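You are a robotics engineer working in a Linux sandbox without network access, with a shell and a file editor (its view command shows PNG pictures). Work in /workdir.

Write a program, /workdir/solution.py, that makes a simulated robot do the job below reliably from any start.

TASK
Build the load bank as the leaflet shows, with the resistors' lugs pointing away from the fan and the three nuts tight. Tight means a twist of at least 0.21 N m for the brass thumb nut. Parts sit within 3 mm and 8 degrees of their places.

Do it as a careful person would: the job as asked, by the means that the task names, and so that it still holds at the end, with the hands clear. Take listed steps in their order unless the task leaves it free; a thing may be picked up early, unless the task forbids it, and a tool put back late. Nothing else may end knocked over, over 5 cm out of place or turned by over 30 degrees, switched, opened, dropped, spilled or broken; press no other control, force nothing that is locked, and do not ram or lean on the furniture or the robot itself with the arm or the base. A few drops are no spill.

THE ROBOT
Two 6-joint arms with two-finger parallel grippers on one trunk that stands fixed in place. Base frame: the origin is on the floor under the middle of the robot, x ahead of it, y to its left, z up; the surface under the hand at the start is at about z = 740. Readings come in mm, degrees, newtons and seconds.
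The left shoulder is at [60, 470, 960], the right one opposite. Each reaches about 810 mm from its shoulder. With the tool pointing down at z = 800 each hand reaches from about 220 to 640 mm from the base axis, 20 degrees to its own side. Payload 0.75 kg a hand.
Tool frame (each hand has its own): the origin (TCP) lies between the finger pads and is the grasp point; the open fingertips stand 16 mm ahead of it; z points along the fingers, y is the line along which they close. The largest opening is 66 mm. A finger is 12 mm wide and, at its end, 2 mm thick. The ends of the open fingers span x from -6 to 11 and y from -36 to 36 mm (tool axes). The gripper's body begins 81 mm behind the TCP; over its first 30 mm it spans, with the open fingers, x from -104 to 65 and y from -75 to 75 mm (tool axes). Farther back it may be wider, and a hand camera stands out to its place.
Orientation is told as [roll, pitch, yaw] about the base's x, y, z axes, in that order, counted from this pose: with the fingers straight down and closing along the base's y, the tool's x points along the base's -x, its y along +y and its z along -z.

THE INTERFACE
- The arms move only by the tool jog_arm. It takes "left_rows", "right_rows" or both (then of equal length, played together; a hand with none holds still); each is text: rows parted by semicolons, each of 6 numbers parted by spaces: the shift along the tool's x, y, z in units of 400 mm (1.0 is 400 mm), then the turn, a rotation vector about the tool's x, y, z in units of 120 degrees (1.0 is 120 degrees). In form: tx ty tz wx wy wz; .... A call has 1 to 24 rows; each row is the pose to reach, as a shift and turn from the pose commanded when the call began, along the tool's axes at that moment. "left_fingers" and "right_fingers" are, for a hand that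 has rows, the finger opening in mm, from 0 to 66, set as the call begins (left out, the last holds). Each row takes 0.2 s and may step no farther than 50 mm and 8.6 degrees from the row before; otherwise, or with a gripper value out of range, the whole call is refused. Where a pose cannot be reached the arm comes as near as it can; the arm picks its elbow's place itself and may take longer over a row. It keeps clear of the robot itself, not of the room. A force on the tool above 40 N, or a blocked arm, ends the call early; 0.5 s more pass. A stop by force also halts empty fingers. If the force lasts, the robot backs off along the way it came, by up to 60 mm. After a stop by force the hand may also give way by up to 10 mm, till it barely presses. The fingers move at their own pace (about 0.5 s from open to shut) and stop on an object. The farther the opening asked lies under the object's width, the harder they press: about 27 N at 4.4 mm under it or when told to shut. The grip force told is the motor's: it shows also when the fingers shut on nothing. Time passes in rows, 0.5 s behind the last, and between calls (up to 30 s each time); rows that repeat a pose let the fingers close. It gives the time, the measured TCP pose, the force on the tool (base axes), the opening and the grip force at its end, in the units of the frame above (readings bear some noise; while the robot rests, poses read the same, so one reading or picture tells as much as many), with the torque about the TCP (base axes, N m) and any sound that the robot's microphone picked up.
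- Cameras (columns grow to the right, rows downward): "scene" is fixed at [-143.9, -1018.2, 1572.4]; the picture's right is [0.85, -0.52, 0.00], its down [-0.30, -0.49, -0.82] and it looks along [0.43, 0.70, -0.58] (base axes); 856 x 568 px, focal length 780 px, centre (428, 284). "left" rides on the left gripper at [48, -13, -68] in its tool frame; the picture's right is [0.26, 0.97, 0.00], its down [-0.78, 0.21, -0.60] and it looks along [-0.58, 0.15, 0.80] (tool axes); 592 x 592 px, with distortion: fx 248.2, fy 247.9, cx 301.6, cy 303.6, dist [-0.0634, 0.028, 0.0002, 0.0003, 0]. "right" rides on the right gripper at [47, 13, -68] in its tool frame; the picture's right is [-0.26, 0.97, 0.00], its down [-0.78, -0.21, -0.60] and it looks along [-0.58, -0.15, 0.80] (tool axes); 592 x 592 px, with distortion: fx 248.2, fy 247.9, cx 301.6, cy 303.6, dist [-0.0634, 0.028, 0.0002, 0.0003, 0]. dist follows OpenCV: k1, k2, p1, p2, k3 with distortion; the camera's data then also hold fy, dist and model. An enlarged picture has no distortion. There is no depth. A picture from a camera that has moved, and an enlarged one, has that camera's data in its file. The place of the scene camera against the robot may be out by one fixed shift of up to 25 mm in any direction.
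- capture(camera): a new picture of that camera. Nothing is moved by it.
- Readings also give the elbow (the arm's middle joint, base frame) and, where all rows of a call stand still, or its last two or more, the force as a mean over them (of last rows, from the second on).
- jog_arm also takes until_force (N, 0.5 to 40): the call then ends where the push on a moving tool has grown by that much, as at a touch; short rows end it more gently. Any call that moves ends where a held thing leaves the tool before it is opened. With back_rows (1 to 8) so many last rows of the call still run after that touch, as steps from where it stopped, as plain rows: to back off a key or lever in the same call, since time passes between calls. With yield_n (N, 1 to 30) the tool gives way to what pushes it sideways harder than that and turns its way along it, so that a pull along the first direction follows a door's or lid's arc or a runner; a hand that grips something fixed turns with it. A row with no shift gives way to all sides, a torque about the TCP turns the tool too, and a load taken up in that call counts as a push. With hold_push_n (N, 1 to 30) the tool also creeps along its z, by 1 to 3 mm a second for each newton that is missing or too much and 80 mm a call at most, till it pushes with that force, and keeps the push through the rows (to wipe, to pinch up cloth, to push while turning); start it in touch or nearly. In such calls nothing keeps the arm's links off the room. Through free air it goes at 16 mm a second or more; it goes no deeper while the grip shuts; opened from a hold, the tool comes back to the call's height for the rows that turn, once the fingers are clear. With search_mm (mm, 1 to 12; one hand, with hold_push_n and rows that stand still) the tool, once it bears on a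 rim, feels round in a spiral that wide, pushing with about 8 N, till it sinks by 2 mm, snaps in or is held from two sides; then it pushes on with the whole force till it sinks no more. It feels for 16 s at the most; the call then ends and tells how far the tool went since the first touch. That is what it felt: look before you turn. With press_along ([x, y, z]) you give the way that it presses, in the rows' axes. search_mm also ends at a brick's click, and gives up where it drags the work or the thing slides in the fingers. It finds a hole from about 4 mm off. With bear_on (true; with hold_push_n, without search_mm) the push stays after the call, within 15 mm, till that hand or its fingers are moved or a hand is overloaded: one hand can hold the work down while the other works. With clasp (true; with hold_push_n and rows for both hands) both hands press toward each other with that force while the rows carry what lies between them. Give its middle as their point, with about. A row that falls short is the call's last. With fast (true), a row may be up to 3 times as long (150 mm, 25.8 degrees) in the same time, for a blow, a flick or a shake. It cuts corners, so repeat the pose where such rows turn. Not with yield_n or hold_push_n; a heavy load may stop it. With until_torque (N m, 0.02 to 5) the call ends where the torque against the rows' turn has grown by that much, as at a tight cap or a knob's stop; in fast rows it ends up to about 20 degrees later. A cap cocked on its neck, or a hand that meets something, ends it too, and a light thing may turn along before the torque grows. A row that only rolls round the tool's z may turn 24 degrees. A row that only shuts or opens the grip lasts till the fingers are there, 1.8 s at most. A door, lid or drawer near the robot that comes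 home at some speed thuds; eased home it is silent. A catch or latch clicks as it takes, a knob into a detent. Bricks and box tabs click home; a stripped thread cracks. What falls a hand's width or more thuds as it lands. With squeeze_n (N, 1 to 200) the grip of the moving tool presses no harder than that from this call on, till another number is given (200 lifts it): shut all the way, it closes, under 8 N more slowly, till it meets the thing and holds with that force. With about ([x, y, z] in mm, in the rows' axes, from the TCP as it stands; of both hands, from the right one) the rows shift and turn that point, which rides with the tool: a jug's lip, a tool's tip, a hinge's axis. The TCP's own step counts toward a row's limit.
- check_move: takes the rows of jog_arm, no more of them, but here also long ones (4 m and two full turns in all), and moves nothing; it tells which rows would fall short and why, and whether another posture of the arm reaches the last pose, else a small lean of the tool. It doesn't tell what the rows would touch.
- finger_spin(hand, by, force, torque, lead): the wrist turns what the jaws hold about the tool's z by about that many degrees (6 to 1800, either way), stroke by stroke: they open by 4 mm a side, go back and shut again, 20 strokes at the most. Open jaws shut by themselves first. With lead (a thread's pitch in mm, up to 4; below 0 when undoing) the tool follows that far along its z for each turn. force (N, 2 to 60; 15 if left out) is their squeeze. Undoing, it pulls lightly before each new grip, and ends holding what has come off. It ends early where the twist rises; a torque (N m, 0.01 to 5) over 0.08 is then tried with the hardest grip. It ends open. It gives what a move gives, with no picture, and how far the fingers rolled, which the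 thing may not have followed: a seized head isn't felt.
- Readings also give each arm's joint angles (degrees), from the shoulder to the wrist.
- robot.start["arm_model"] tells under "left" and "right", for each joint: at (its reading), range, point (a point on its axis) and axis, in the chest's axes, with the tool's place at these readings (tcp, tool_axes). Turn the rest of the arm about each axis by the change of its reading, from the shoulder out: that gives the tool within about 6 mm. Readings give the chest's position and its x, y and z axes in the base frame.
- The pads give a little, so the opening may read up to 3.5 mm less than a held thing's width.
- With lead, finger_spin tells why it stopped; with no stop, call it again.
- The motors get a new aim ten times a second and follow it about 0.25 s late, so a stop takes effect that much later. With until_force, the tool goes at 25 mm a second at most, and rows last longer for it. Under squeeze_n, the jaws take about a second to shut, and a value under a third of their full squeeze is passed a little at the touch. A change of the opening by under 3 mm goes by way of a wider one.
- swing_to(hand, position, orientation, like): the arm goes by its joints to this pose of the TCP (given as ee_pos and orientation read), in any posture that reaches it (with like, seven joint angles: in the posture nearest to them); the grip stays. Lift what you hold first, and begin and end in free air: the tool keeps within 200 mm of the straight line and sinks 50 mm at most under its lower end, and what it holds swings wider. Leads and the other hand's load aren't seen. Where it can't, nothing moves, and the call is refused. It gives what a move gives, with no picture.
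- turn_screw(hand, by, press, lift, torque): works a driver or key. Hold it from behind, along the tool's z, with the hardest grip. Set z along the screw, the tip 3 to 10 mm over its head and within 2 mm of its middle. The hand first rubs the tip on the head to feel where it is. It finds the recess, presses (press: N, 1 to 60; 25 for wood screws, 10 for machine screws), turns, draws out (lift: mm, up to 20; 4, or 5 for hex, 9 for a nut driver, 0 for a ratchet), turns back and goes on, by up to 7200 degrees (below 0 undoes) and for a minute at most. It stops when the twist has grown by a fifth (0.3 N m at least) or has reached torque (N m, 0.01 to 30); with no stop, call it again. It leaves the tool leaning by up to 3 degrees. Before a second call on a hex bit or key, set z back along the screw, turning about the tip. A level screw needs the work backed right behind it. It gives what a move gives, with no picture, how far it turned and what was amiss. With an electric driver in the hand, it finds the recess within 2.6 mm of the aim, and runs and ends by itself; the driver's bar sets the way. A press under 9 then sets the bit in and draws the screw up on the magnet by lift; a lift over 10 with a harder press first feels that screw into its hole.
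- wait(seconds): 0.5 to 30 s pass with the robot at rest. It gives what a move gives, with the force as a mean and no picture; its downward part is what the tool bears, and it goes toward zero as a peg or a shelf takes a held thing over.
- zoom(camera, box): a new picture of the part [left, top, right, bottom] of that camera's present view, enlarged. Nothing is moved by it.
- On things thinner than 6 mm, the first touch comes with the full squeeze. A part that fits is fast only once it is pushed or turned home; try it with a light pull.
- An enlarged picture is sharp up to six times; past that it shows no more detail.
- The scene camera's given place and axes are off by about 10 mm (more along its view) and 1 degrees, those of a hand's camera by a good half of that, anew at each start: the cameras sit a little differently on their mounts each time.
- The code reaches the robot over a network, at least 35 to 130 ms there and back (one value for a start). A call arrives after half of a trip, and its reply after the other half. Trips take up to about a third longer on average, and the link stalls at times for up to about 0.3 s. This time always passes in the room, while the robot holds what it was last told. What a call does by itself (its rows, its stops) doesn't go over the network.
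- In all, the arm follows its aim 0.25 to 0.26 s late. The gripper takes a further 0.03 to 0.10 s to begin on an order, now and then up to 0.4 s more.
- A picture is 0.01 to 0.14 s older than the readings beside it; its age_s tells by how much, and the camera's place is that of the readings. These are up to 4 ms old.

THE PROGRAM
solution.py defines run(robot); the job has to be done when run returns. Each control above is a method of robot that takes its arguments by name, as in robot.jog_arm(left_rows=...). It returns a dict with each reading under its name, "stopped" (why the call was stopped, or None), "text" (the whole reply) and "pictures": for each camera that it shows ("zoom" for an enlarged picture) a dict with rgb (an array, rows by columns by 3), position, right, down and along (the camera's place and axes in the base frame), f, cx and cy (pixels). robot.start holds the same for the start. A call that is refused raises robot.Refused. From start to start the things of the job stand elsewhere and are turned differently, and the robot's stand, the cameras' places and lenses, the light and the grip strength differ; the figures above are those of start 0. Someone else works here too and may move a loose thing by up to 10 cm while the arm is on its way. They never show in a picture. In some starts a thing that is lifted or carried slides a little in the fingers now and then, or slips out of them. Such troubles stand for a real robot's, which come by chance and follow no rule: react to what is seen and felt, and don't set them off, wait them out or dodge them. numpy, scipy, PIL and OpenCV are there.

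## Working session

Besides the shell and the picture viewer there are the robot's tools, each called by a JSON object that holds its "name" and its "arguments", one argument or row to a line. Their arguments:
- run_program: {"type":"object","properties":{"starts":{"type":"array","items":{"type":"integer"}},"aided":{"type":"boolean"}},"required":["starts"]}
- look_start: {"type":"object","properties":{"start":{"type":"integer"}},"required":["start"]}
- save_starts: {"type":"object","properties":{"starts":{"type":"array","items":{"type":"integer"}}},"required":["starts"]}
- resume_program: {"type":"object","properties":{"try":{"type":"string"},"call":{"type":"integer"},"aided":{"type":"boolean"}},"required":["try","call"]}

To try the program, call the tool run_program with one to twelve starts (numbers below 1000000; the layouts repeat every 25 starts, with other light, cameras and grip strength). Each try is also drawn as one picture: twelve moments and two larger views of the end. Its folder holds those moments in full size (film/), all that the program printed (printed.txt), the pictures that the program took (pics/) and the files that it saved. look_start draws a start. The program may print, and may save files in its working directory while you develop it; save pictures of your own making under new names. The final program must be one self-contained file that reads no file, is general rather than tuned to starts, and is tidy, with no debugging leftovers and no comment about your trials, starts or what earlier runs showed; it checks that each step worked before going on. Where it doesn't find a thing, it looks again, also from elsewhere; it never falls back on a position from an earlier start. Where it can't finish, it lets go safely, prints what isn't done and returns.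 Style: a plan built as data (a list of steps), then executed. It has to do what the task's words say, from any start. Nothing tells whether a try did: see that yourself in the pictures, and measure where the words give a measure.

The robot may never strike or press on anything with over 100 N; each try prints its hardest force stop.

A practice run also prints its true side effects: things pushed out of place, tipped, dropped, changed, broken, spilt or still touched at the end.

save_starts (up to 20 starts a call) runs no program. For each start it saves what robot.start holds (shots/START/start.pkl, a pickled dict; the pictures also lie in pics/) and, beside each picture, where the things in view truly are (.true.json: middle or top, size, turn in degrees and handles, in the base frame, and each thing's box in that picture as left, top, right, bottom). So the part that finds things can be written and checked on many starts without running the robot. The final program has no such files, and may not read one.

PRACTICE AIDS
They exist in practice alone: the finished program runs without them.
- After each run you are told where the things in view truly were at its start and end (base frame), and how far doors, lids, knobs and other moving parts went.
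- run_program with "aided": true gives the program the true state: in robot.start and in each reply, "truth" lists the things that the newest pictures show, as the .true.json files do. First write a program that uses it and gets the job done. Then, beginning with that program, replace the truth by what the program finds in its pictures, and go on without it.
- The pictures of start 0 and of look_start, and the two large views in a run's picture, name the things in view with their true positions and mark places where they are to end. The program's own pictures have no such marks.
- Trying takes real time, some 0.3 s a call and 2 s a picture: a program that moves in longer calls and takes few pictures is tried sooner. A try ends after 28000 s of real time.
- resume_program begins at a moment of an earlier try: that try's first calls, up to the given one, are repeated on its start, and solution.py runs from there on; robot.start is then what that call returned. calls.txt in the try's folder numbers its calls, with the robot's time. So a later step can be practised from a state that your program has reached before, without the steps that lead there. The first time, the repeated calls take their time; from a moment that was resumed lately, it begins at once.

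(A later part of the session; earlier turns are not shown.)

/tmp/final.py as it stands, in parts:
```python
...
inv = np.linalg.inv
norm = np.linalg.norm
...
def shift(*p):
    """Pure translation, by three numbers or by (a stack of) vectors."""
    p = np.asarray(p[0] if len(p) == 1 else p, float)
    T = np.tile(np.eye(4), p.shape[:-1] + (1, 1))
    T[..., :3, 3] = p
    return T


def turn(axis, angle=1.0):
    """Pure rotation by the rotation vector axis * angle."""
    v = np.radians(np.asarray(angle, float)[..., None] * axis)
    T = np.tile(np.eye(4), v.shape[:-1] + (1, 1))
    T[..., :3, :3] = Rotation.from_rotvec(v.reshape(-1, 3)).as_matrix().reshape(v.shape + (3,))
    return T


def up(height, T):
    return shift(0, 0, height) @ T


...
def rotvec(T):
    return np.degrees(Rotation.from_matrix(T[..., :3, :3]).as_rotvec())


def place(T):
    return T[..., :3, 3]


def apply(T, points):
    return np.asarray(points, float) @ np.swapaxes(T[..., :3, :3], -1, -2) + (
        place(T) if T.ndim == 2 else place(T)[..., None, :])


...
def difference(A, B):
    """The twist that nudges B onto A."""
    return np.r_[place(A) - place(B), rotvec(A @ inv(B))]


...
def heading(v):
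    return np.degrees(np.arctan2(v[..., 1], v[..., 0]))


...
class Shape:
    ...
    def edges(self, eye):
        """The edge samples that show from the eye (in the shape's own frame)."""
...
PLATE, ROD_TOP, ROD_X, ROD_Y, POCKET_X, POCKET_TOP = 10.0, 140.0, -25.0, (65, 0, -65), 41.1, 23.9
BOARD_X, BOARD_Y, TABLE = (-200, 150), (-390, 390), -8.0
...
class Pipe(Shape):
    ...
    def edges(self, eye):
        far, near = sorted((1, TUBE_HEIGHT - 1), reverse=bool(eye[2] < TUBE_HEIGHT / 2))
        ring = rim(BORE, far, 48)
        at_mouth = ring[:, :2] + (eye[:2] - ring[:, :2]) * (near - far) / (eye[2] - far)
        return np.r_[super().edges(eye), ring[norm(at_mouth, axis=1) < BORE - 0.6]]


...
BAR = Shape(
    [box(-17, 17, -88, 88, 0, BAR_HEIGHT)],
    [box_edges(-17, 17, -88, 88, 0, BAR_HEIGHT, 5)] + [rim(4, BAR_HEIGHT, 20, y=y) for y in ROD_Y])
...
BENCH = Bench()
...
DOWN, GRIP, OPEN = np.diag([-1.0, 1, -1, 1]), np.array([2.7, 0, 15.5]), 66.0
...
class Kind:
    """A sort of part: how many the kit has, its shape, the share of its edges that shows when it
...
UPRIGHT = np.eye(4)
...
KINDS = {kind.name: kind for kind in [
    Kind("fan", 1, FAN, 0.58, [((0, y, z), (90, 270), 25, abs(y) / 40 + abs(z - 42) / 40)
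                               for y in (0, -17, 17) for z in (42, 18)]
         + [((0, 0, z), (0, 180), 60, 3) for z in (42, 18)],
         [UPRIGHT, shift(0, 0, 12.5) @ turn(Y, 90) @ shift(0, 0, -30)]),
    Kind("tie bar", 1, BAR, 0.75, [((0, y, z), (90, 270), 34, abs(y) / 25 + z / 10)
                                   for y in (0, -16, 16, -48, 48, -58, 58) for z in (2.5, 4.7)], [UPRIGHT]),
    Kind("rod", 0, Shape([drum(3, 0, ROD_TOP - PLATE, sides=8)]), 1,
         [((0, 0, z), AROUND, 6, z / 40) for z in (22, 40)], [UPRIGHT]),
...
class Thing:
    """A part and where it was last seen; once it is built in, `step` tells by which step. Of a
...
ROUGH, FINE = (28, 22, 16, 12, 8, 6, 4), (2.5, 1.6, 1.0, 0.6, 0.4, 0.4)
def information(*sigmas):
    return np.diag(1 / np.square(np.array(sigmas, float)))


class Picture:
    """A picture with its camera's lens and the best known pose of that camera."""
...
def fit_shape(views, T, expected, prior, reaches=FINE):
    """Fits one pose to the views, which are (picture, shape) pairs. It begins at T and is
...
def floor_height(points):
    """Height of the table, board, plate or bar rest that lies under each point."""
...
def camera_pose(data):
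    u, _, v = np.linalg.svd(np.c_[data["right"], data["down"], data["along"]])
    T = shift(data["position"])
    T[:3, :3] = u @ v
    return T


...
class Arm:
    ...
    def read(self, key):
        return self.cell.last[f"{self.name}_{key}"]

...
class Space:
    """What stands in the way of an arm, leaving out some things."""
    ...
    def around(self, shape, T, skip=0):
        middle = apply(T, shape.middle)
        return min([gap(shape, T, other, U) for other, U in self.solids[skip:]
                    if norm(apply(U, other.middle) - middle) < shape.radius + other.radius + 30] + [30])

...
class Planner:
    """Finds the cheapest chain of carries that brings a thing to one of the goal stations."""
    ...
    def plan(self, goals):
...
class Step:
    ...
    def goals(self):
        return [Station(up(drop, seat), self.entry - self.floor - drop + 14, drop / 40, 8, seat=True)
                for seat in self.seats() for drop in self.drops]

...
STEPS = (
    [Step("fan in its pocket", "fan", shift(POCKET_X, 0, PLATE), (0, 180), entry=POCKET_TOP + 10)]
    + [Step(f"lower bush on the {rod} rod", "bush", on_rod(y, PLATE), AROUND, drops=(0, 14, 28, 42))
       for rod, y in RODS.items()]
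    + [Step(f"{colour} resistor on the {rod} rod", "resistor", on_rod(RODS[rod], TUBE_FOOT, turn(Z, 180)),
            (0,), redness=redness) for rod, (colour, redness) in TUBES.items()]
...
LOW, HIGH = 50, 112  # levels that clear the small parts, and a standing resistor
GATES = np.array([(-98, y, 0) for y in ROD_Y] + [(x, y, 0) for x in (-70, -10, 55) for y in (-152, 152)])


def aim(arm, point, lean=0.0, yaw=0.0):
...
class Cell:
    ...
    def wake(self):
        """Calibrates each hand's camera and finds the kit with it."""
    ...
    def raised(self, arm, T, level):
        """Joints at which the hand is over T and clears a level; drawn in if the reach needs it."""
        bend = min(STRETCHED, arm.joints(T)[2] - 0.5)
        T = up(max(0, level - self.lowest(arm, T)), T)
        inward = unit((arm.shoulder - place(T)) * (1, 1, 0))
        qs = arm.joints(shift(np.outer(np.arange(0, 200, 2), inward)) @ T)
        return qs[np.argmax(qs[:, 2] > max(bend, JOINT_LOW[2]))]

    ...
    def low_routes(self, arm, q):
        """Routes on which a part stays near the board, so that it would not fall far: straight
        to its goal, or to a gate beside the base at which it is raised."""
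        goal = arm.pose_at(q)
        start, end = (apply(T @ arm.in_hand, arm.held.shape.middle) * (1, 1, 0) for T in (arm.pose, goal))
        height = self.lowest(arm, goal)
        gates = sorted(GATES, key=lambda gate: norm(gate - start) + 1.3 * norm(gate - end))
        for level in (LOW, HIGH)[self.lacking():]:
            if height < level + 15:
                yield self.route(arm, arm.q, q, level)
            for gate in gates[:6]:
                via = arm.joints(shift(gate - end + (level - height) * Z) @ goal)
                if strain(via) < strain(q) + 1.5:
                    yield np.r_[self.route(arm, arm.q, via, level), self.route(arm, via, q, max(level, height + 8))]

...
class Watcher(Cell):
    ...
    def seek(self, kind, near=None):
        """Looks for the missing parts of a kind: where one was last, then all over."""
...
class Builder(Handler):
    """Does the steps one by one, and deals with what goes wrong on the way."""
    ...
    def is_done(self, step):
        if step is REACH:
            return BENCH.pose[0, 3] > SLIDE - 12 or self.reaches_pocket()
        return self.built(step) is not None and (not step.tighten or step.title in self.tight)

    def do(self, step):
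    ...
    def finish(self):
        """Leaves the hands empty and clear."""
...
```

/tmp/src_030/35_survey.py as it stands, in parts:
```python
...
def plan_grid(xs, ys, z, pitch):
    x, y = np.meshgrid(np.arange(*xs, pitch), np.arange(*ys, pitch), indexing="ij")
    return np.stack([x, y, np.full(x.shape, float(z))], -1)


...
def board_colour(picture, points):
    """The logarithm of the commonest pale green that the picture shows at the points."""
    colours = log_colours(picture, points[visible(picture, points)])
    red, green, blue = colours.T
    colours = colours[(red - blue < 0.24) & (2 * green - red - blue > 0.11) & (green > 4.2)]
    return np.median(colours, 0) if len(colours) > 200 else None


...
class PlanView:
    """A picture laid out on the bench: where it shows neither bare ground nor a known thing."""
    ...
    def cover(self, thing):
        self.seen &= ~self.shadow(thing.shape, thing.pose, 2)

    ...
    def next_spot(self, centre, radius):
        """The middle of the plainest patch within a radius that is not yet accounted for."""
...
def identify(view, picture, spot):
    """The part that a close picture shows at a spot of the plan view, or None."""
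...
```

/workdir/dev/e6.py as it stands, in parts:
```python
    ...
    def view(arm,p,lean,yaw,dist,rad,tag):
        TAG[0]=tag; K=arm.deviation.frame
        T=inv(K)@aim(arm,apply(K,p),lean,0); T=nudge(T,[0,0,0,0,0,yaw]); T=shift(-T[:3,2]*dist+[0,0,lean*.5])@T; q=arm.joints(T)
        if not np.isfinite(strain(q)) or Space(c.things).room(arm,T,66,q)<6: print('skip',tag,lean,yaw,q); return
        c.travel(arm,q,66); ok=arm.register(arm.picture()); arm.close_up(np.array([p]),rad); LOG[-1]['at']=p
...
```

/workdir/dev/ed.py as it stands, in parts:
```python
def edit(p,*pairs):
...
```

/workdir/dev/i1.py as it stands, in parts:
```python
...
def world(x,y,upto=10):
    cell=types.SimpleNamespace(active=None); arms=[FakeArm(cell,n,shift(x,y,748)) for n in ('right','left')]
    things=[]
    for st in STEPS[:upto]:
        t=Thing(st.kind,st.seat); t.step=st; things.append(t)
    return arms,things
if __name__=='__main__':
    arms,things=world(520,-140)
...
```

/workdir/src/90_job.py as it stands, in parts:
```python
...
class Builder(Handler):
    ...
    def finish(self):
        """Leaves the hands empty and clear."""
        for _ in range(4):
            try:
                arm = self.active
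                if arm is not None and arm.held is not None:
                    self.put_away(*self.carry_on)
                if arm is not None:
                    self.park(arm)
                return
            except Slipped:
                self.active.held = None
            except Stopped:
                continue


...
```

```bash
cd /workdir && sed -n '/def picture/,$p' src/40_arm.py; ls runs/029_start75
```

```text
    def picture(self, box=None):
        if box is None:
            data = self.cell.call("capture", camera=self.name)["pictures"][self.name]
        else:
            data = self.cell.call("zoom", camera=self.name, box=[int(b) for b in box])["pictures"]["zoom"]
        self.cell.note("picture", self, data=data)
        return self.aimed(Picture(data, self.mount))

    def close_up(self, points, margin):
        """An enlarged picture that holds the points and a margin (mm), or None if it cannot."""
        self.lens.pose = self.pose @ self.mount
        u = self.lens.project(points)
        rim = margin * self.lens.scale(points.mean(0))
        low, high = np.maximum(u.min(0) - rim, 0), np.minimum(u.max(0) + rim, self.lens.size - 1)
        if (high - low).min() < 12:
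            return None
        half = np.clip((high - low).max() / 2, 45, self.lens.size.min() / 2 - 1)
        middle = np.clip((low + high) / 2, half, self.lens.size - 1 - half)
        return self.picture(np.r_[middle - half, middle + half])

    def aimed(self, picture, subject=None):
        """Gives the newest picture its camera's pose, and what may hide its subject."""
        pose = self.pose
        if self.held is not None:
            self.held.pose = pose @ self.in_hand
        picture.pose = pose @ self.mount
        picture.blockers = [(fingers(self.width), pose, 1.5)] + [
            (thing.shape, thing.pose, 1.5 if thing.step or thing is self.held else 4)
            for thing in self.cell.things if thing is not subject]
        if subject is not None:
            picture.blockers.append((RODS_ALONE, UPRIGHT, 0.7))
        return picture

    def locate(self, picture, shape, starts, doubt=np.zeros(3)):
        """Fits the kit, beginning at poses (with their reaches) until one fits well. The doubt
        tells how far (x, y, turn) the kit may have moved. Gives the fit and the covariance."""
        covariance, H = self.deviation.covariance.copy(), self.deviation.effect()
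        covariance[[0, 1, 5], [0, 1, 5]] += np.square(doubt)
        fit, prior = Fit(UPRIGHT), inv(H @ covariance @ H.T)
        for start, reaches in starts:
            if fit.quality < 0.82:
                other = fit_shape([(picture, shape)], start, UPRIGHT, prior, reaches + FINE)
                fit = max(fit, other, key=lambda f: f.quality)
        return fit, covariance

    def register(self, picture, shape=None, rough=False):
        """Learns from the kit in the picture where the tool truly is. Tells whether it could.
        Given the base or the board alone, it allows for the one having slid on the other."""
        self.deviation.drift(self.q)
        self.aimed(picture)
        shape = shape or BENCH.kit
        starts = [(UPRIGHT, ROUGH[-1:]), (UPRIGHT, ROUGH[-4:])]
        if rough:
            starts += [(shift(x, y, 0) @ turn(Z, yaw), ROUGH) for yaw in (0, -4, 4)
                       for y in (0, -25, 25, -50, 50) for x in (0, -25, 25)]
        doubt = {BASE: (1.2, 1.2, 0.3), BENCH.board: (5, 1, 2)}.get(shape, (0, 0, 0))
        fit, covariance = self.locate(picture, shape, starts, doubt)
        if shape is BASE and 0 < fit.quality < 0.66:
            starts = [(shift(x, y, 0) @ turn(Z, yaw), ROUGH[-3:])
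                      for yaw in (0, -4, 4) for y in (0, -9, 9) for x in (0, -9, 9)]
            other, wider = self.locate(picture, shape, starts, (10, 10, 4))
            if other.quality > max(0.75, fit.quality + 0.2) and other.count > 35:
                fit, covariance = other, wider
        self.cell.note("register", self, quality=fit.quality, count=fit.count, fit=fit.pose)
        self.deviation.covariance = covariance
        self.cell.slid |= shape is BENCH.kit and not rough and fit.quality < 0.64 and fit.count > 32
        if fit.quality < 0.62 or fit.count < (24 if fit.quality < 0.85 else 14):
            return False
        self.deviation.update(fit)
        self.aimed(picture)
        return True

    def calibrate_camera(self):
        """Finds where the camera sits against the fingers, from their outlines."""
        views = []
        for width in (18, 42, OPEN):
            self.fingers(width)
            picture = self.picture((130, 160, 470, 500))
            picture.pose, picture.blockers = self.mount, []
            views.append((picture, fingers(self.width)))
        best = Fit(np.eye(4))
        for picture, shape in views[::-1]:
            ahead = [shift(self.mount[:3, 2] * d) for d in np.arange(-12, 12.1, 1.5)]
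            for _, T in scan(picture, shape, ahead, 15, 0.7, self.mount[:3, :2].T)[:2]:
                fit = fit_shape(views, T, np.eye(4), information(6, 6, 6, 0.7, 0.7, 0.7))
                best = max(best, fit, key=lambda f: f.quality)
        if best.quality > 0.5:
            self.mount = inv(best.pose) @ self.mount
        return best.quality


def eased(n):
    """Fractions of a way that begins and ends gently, in about n steps."""
    steps = np.minimum(np.minimum(np.arange(1, n + 3), np.arange(n + 2, 0, -1)), 2.5) if n > 1 else np.ones(1)
    return np.cumsum(steps) / steps.sum()
calls.txt
film
film.png
log.pkl
printed.txt
solution.py
state_00.pkl
state_01.pkl
state_02.pkl
state_03.pkl
state_04.pkl
state_05.pkl
state_06.pkl
state_07.pkl
state_08.pkl
state_09.pkl
state_10.pkl
state_99.pkl
```

```bash
cd /workdir && sed -n '56,65p;232,257p' src/35_survey.py; cat > dev/i2.py <<'E'
exec(open('/workdir/dev/i1.py').read().replace("__name__=='__main__'","False"))
import json
from PIL import Image
np.set_printoptions(precision=2,suppress=True,linewidth=200)
def load(n,run='031_start106'):
    d=json.load(open(f'/workdir/runs/{run}/pics/{n}.json')); d['rgb']=np.array(Image.open(f'/workdir/runs/{run}/pics/{n}.png').convert('RGB')); return d
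arms,things=world(520,-140)
w,z=load('611_left'),load('612_zoom')
cam=inv(shift(520,-140,748))@camera_pose(w); P=Picture(w,cam)
best=None
for yaw in (0,-4,4):
  for y in (0,-20,20):
    for x in (0,-20,20):
        P.blockers=[(t.shape,t.pose,1.5) for t in things]
        f=fit_shape([(P,BENCH.kit)],shift(x,y,0)@turn(Z,yaw),UPRIGHT,information(30,30,30,4,4,4),ROUGH+FINE)
        if best is None or f.quality>best.quality: best=f
print('kit',best.quality,best.count,difference(best.pose,UPRIGHT))
cam=inv(best.pose)@cam; P.pose=cam; Q=Picture(z,cam); Q.blockers=P.blockers
board=board_colour(P,plan_grid(BOARD_X,BOARD_Y,0,4)); view=PlanView(P,board)
for t in things: view.cover(t)
spot=view.next_spot(np.array([50,200,0.]),330); print('spot',spot)
t=identify(view,Q,spot); print(t and (t.kind.name,place(t.pose),rotvec(t.pose)))
if t:
    Pl=Planner(arms,things+[t],t); leg=Pl.plan(STEPS[10].goals()); print(leg and leg.cost, t.rise)
E
python3 dev/i2.py
```

```text
def floor_height(points):
    """Height of the table, board, plate or bar rest that lies under each point."""
    height = np.full(points.shape[:-1], TABLE)
    for hull in [BOARD.hulls[0], BASE.hulls[0], *PEGS.hulls[-2:]]:
        plan = (points if hull is BASE.hulls[0] else BENCH.local(points))[..., :2]
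        inside = np.all((plan > hull.low[:2]) & (plan < hull.high[:2]), -1)
        height[inside] = hull.high[2]
    return height


def identify(view, picture, spot):
    """The part that a close picture shows at a spot of the plan view, or None."""
    for names in ("tie bar", "resistor", "fan"), ("bush", "nut"):
        found = []
        for kind in (KINDS[name] for name in names):
            for shape, poses, slack in view.guesses(kind, spot):
                fit = fit_resting(picture, shape, poses, slack, 18 if shape.radius > 25 else 12)
                if fit.quality > kind.plain and fit.count > 45 and looks_like(kind, picture, fit.pose, view.board):
                    found.append((fit.quality - kind.plain - 0.05 * (slack > 3), kind, fit))
        if found:
            _, kind, fit = max(found, key=lambda option: option[0])
            pose = right_way_up(picture, kind, fit).pose
            if kind.name == "resistor" and pose[2, 2] < 0.5 and np.dot(pose[:2, 2], spot[:2]) < 0:
                pose = pose @ about(kind.shape.middle * Z, turn(X, 180))  # it most likely toppled outward
            return Thing(kind, levelled(kind, grounded(kind.shape, pose, picture.eye)))
    return None


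def levelled(kind, T):
    """The pose, set straight about the part's middle if it is nearly one of its rests."""
    for rest in kind.rests:
        if angle_between(T[2, :3], rest[2, :3]) < 6:
            return about(apply(T, kind.shape.middle), swing(T[:3, :3] @ rest[2, :3], Z)) @ T
    return T


kit 0.6800549429560464 128.53038421869277 [  3.8   21.67 -10.14   3.13  -0.05   0.8 ]
spot [146.   52.5   0. ]
None
```

```bash
cd /workdir && python3 - <<'E'
s=open('dev/i2.py').read()
s=s.replace("for yaw in (0,-4,4):\n  for y in (0,-20,20):\n    for x in (0,-20,20):","for yaw in (0,-3,3):\n  for y in (0,-15,15,30,45):\n    for x in (0,-12,12):")
s=s.replace("cam=inv(best.pose)@cam; P.pose=cam;","""for _ in range(4):
    f=fit_shape([(P,BENCH.kit)],best.pose,best.pose,information(30,30,30,4,4,4),ROUGH[-3:]+FINE); best=f
print('kit',best.quality,best.count,difference(best.pose,UPRIGHT))
cam=inv(best.pose)@cam; P.pose=cam;""")
s+='''
def draw(pic,items,k=2):
    im=cv2.resize(pic.rgb,None,fx=k,fy=k)
    for sh,T,c in items:
        for u in pic.edges(sh,T)[1]: cv2.circle(im,tuple(((u+.5)*k).astype(int)),2,c,-1)
    return im
T=shift(56,164,11)@turn(Z,-2)
items=[(BENCH.kit,UPRIGHT,(255,255,0)),(BAR,T,(0,0,255))]+([(t.shape,t.pose,(255,0,255))] if t else [])
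a,b=draw(P,items,1.35),draw(Q,items,800/Q.size[0])
Image.fromarray(np.hstack([a[:799,:799],b[:799,:799]])).save('pics/m.png')
'''
open('dev/i2.py','w').write(s)
E
python3 dev/i2.py
```

```text
kit 0.687809797991877 126.55700283050537 [  3.81  21.64 -10.19   3.15  -0.07   0.82]
kit 0.6747717947556228 127.53186920881271 [  3.8   21.68 -10.14   3.13  -0.04   0.8 ]
spot [146.   52.5   0. ]
None
```

View /workdir/pics/m.png

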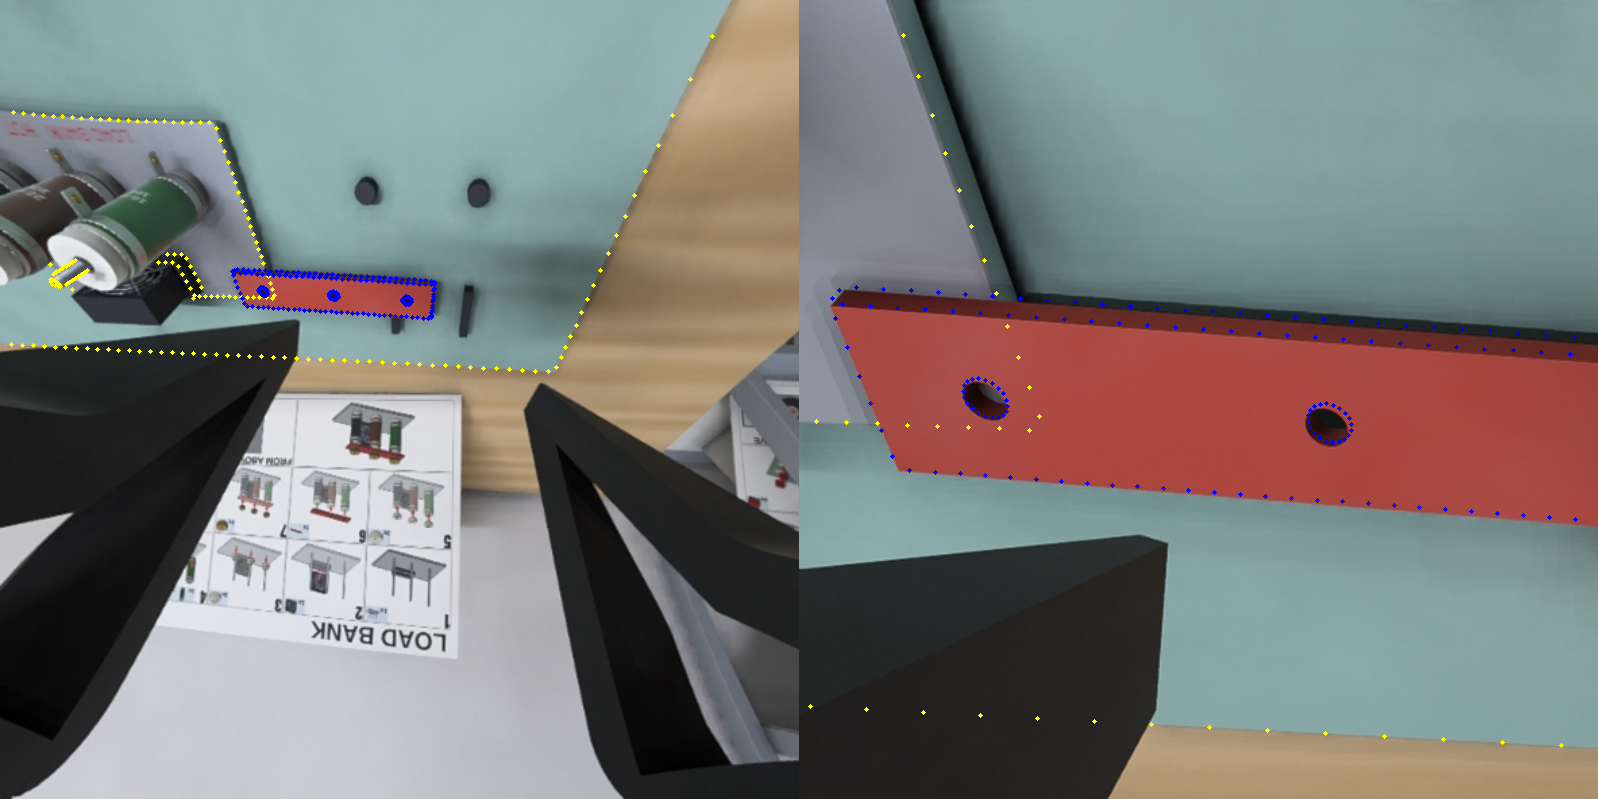

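```bash
cd /workdir && sed -i 's/^spot=view.next_spot.*/for spot in ([66,125,0.],[64,140,0.],[66,110,0.],[66,160,0.]):\n    spot=np.array(spot); t=identify(view,Q,spot); print(spot,t and (place(t.pose),rotvec(t.pose),(lambda l:l and l.cost)(Planner(arms,things+[t],t).plan(STEPS[10].goals()))))/' dev/i2.py && python3 dev/i2.py; python3 - <<'E'
exec(open('/workdir/dev/i1.py').read().replace("__name__=='__main__'","False"))
for dx,dy,dz in [(0,0,0),(0,0,-1),(0,0,-2),(0,0,1),(4,0,0),(8,0,0),(12,0,0),(0,-5,0),(0,5,0),(-5,0,0)]:
    arms,things=world(520+dx,-140+dy)
    bar=Thing(KINDS['tie bar'],shift(56,164,11+dz)@turn(Z,-2)); things.append(bar)
    leg=Planner(arms,things,bar).plan(STEPS[10].goals()); print(dx,dy,dz,leg and leg.cost)
E
```

```text
kit 0.687809797991877 126.55700283050537 [  3.81  21.64 -10.19   3.15  -0.07   0.82]
kit 0.6747717947556228 127.53186920881271 [  3.8   21.68 -10.14   3.13  -0.04   0.8 ]
[ 66. 125.   0.] (array([ 56.75, 163.38,  11.28]), array([ 0.  , -0.  , -1.82]), np.float32(10.085373))
[ 64. 140.   0.] (array([ 56.75, 163.38,  11.28]), array([ 0.  , -0.  , -1.81]), np.float32(10.085117))
[ 66. 110.   0.] (array([ 56.75, 163.38,  11.28]), array([ 0.  , -0.  , -1.81]), np.float32(10.085548))
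[ 66. 160.   0.] (array([ 56.75, 163.38,  11.28]), array([ 0.  , -0.  , -1.81]), np.float32(10.085803))
('tie bar', array([ 56.75, 163.38,  11.28]), array([ 0.  , -0.  , -1.81]))
10.085803 45.0
0 0 0 10.024868
0 0 -1 None
0 0 -2 None
0 0 1 9.783785
4 0 0 10.524124
8 0 0 11.996904
12 0 0 None
0 -5 0 10.225454
0 5 0 9.759037
-5 0 0 9.422275
```

```bash
cd /workdir && nproc && cat > dev/i3.py <<'E'
import os; os.environ['OMP_NUM_THREADS']=os.environ['OPENBLAS_NUM_THREADS']='1'
exec(open('/workdir/dev/i1.py').read().replace("__name__=='__main__'","False"))
from multiprocessing import Pool
OLD=KINDS['tie bar']
base=[((0,y,z),(90,270),34,abs(y)/25+z/10) for y in (0,-16,16,-48,48,-58,58) for z in (2.5,4.7)]
VAR={'old':OLD,
 'a':Kind('tie bar',1,BAR,.75,base+[((0,y,z),(90,270),34,6+abs(y)/25+z/10) for y in (-32,32,-76,76) for z in (2.5,4.7)],[UPRIGHT])}
def case(k):
    r=np.random.default_rng(k)
    bx,by=r.choice([470,520,520]),r.choice([-240,-190,-140,-90,-40,10])
    arms,things=world(bx,by)
    for _ in range(200):
        T=shift(r.uniform(-130,110),r.uniform(-100,330),0)@turn(Z,r.normal(0,25))
        pts=apply(T,BAR.points); T=up((floor_height(pts)-pts[:,2]).max()-r.uniform(0,1.5),T)
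        if Space(things).around(BAR,up(4,T))>1: break
    out=[]
    for n,kind in VAR.items():
        bar=Thing(kind,T); t=time.time(); leg=Planner(arms,things+[bar],bar).plan(STEPS[10].goals()); out.append((leg and round(float(leg.cost),1),round(time.time()-t,1)))
    return bx,by,place(T).round(),round(float(heading(T[:3,0]))),out
if __name__=='__main__':
    R=Pool(8).map(case,range(96))
    for r in R:
        if r[4][0][0] is None or r[4][0][0]!=r[4][1][0]: print(r[0],r[1],r[2],r[3],r[4])
    print([sum(r[4][i][0] is None for r in R) for i in range(len(VAR))],len(R),[np.mean([r[4][i][1] for r in R]) for i in range(len(VAR))])
E
time timeout 400 python3 dev/i3.py
```

```text
2
520 -90 [ 98. -38.  10.] -33 [(None, 13.2), (None, 18.9)]
520 -190 [ 28. 142.  11.] -8 [(None, 20.1), (None, 17.1)]
520 -90 [ 85. 234.  12.] -22 [(None, 1.4), (None, 1.4)]
520 -190 [107.  37.  -1.] -9 [(None, 9.5), (None, 13.8)]
520 -190 [ 97. -19.   9.] 18 [(None, 3.4), (None, 4.3)]
520 -140 [92. 18. 10.] -15 [(None, 13.2), (None, 19.9)]
520 -40 [ 70. 136.  10.] -35 [(None, 4.1), (None, 7.6)]
520 -90 [102.  71.  -0.] 4 [(None, 1.2), (None, 1.3)]
520 -140 [ 55. 189.  11.] -26 [(None, 9.8), (None, 16.5)]
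520 -90 [108. -15.  -0.] -2 [(None, 1.3), (13.0, 1.3)]
520 -140 [ 90. 123.   9.] -27 [(None, 13.5), (None, 9.9)]
520 10 [95. -4.  9.] -10 [(None, 1.8), (None, 3.3)]
520 -190 [ 88. 252.  11.] -13 [(None, 1.4), (None, 1.6)]
520 -90 [89. -3. -1.] 3 [(None, 0.7), (None, 0.6)]
[14, 13] 96 [np.float64(3.0812499999999994), np.float64(3.3958333333333335)]
real	1m23.365s
user	2m41.797s
sys	0m2.175s
```

```bash
cd /workdir; ls pics | tr '\n' ' ' | cut -c1-900
```

```text
m.png m1.png m106.png m2.png mends.png 
```

```bash
cd /workdir && cp -r src /tmp/src_031 && python3 - <<'E'
exec(open('/workdir/dev/ed.py').read())
edit('20_kit.py',("""    Kind("tie bar", 1, BAR, 0.75, [((0, y, z), (90, 270), 34, abs(y) / 25 + z / 10)
                                   for y in (0, -16, 16, -48, 48, -58, 58) for z in (2.5, 4.7)], [UPRIGHT]),
""","""    Kind("tie bar", 1, BAR, 0.75, [((0, y, z), (90, 270), 34, abs(y) / 25 + z / 10 + 4 * (abs(y) > 60))
                                   for y in (0, -16, 16, -48, 48, -58, 58, -75, 75) for z in (2.5, 4.7)], [UPRIGHT]),
"""))
edit('70_cell.py',("""GATES = np.array([(-98, y, 0) for y in ROD_Y] + [(x, y, 0) for x in (-70, -10, 55) for y in (-152, 152)])
""","""GATES = np.array([(-98, y, 0) for y in ROD_Y] + [
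    (x, side * y, 0) for x, y in ((-70, 152), (-10, 152), (55, 152), (-20, 200)) for side in (-1, 1)])
"""),
("""        to its goal, or to a gate beside the base at which it is raised.\"\"\"
""","""        to its goal, or to a gate beside the base at which it is raised. Gates on the far side
        come late, since the hands hardly reach the board there.\"\"\"
"""),
("norm(gate - start) + 1.3 * norm(gate - end))","norm(gate - start) + 1.3 * norm(gate - end) + max(0, gate[0]))"),
("gates[:6]","gates[:7]"))
E
python3 - <<'E'
exec(open('/workdir/dev/i1.py').read().replace("__name__=='__main__'","False"))
for dx,dy,dz in [(0,0,0),(0,0,-1),(0,0,-2),(0,0,-3),(8,0,-1),(12,0,0)]:
    arms,things=world(520+dx,-140+dy)
    bar=Thing(KINDS['tie bar'],shift(56,164,11+dz)@turn(Z,-2)); things.append(bar)
    leg=Planner(arms,things,bar).plan(STEPS[10].goals()); print(dx,dy,dz,leg and (leg.cost,apply(leg.grasp,GRIP).round(1),place(leg.station.pose).round()))
E
cat > /tmp/res106.py <<'E'

def run(robot):
    import traceback
    robot.start['pictures']={h:robot.capture(camera=h)['pictures'][h] for h in ('left','right')}
    b=Builder(robot)
    try:
        for st in STEPS[:10]:
            t=Thing(st.kind,st.seat); t.step=st; t.lugs=True; b.things.append(t)
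        b.wake(); b.seek(KINDS['tie bar'],np.array([56,164,0.]))
        for t in b.loose: print(t.kind.name,place(t.pose).round(1))
        b.lacking=lambda kind=None: kind is KINDS['tie bar'] and not any(t.kind is kind for t in b.things)
        b.early_leg=lambda step: None
        carry=b.carry
        def told(leg,goals,step):
            print('leg',leg.arm.name,apply(leg.grasp,GRIP).round(1),place(leg.thing.pose).round(),place(leg.station.pose).round(),round(float(leg.cost),1)); return carry(leg,goals,step)
        b.carry=told
        b.do(STEPS[10]); print('done',b.is_done(STEPS[10]))
    except Exception: print(traceback.format_exc()[-600:])
    b.finish()
E
python3 dev/final.py /tmp/final_032.py && cat /tmp/final_032.py /tmp/res106.py > solution.py
```

```text
0 0 0 (np.float32(10.024868), array([ 0. , 58. ,  4.7]), array([-150.,    5.,    0.]))
0 0 -1 (np.float32(10.767414), array([ 0. , 75. ,  2.5]), array([-25.,   0., 120.]))
0 0 -2 (np.float32(10.786608), array([ 0. , 75. ,  2.5]), array([-25.,   0., 120.]))
0 0 -3 (np.float32(10.835163), array([ 0. , 75. ,  2.5]), array([-25.,   0., 120.]))
8 0 -1 (np.float32(11.9871855), array([ 0. , 75. ,  2.5]), array([-25.,   0., 120.]))
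12 0 0 (np.float32(13.834099), array([ 0. , 75. ,  2.5]), array([-25.,   0., 120.]))
unused in pace {'twists'}
unused in runs_free {'twist'}
used once: ['run']
long: [] lines 2636
```

{"name": "resume_program", "arguments": {
  "try": "031_start106",
  "call": 563
}}

```text
start 106: the program ran to its end; ended at 927 s after 74 calls; force stops 0; side effects: none; picture: runs/032_start106/film.png
truly, at the start (base frame, mm): ceramic bush middle [643.0, 100.0, 756.0], turned -2.0 degrees; ceramic bush middle [395.0, -320.0, 758.0], turned -180.0 degrees; green resistor middle [630.0, -119.0, 793.0], turned 109.0 degrees; ceramic bush middle [301.0, 166.0, 748.0], turned 158.0 degrees; ceramic bush middle [395.0, -380.0, 758.0], turned -180.0 degrees; brown resistor middle [480.0, -506.0, 793.0], turned -172.0 degrees; ceramic bush middle [392.0, -31.0, 756.0], turned -128.0 degrees; ceramic bush middle [395.0, -440.0, 758.0], turned -180.0 degrees; black resistor middle [428.0, 91.0, 793.0], turned 82.0 degrees; red tie bar middle [595.0, 110.0, 763.0], turned -90.0 degrees; cooling fan middle [587.0, -470.0, 778.0], turned 177.0 degrees; brass thumb nut middle [657.0, -188.0, 755.0], turned 129.0 degrees; brass thumb nut middle [300.0, -287.0, 754.0], turned 85.0 degrees; brass thumb nut middle [390.0, -118.0, 755.0], turned -70.0 degrees; load bank kit board middle [495.0, -140.0, 750.0], turned -90.0 degrees; load bank base middle [520.0, -140.0, 818.0], turned -90.0 degrees
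truly, at the end (base frame, mm): ceramic bush middle [495.0, -205.0, 766.0], turned 148.0 degrees; ceramic bush middle [496.0, -75.0, 859.0], turned -30.0 degrees; green resistor middle [489.0, -74.0, 813.0], turned -90.0 degrees; ceramic bush middle [495.0, -140.0, 766.0], turned 114.0 degrees; brown resistor middle [489.0, -140.0, 813.0], turned -90.0 degrees; black resistor middle [488.0, -205.0, 813.0], turned -90.0 degrees; red tie bar middle [496.0, -140.0, 871.0], turned -90.0 degrees; cooling fan middle [561.0, -140.0, 788.0], turned -90.0 degrees; brass thumb nut middle [657.0, -188.0, 755.0], turned 128.0 degrees; brass thumb nut middle [300.0, -287.0, 754.0], turned 85.0 degrees; brass thumb nut middle [390.0, -118.0, 755.0], turned -70.0 degrees
tie bar [ 56.  164.1  11.5]
nut [-1.305e+02  2.210e+01  1.000e-01]
leg left [ 0.  75.   2.5] [ 56. 164.  11.] [-25.   0. 120.] 11.6
done True
```

```bash
cd /workdir && cp /tmp/final_032.py solution.py && tail -4 solution.py && rm -rf runs/*/pics
```

```text
        print(f"Giving up: {reason}")
    builder.finish()
    left = [step.title for step in STEPS if not builder.is_done(step)]
    print("Not done: " + "; ".join(left) if left else "The load bank is built and its nuts are tight.")
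```

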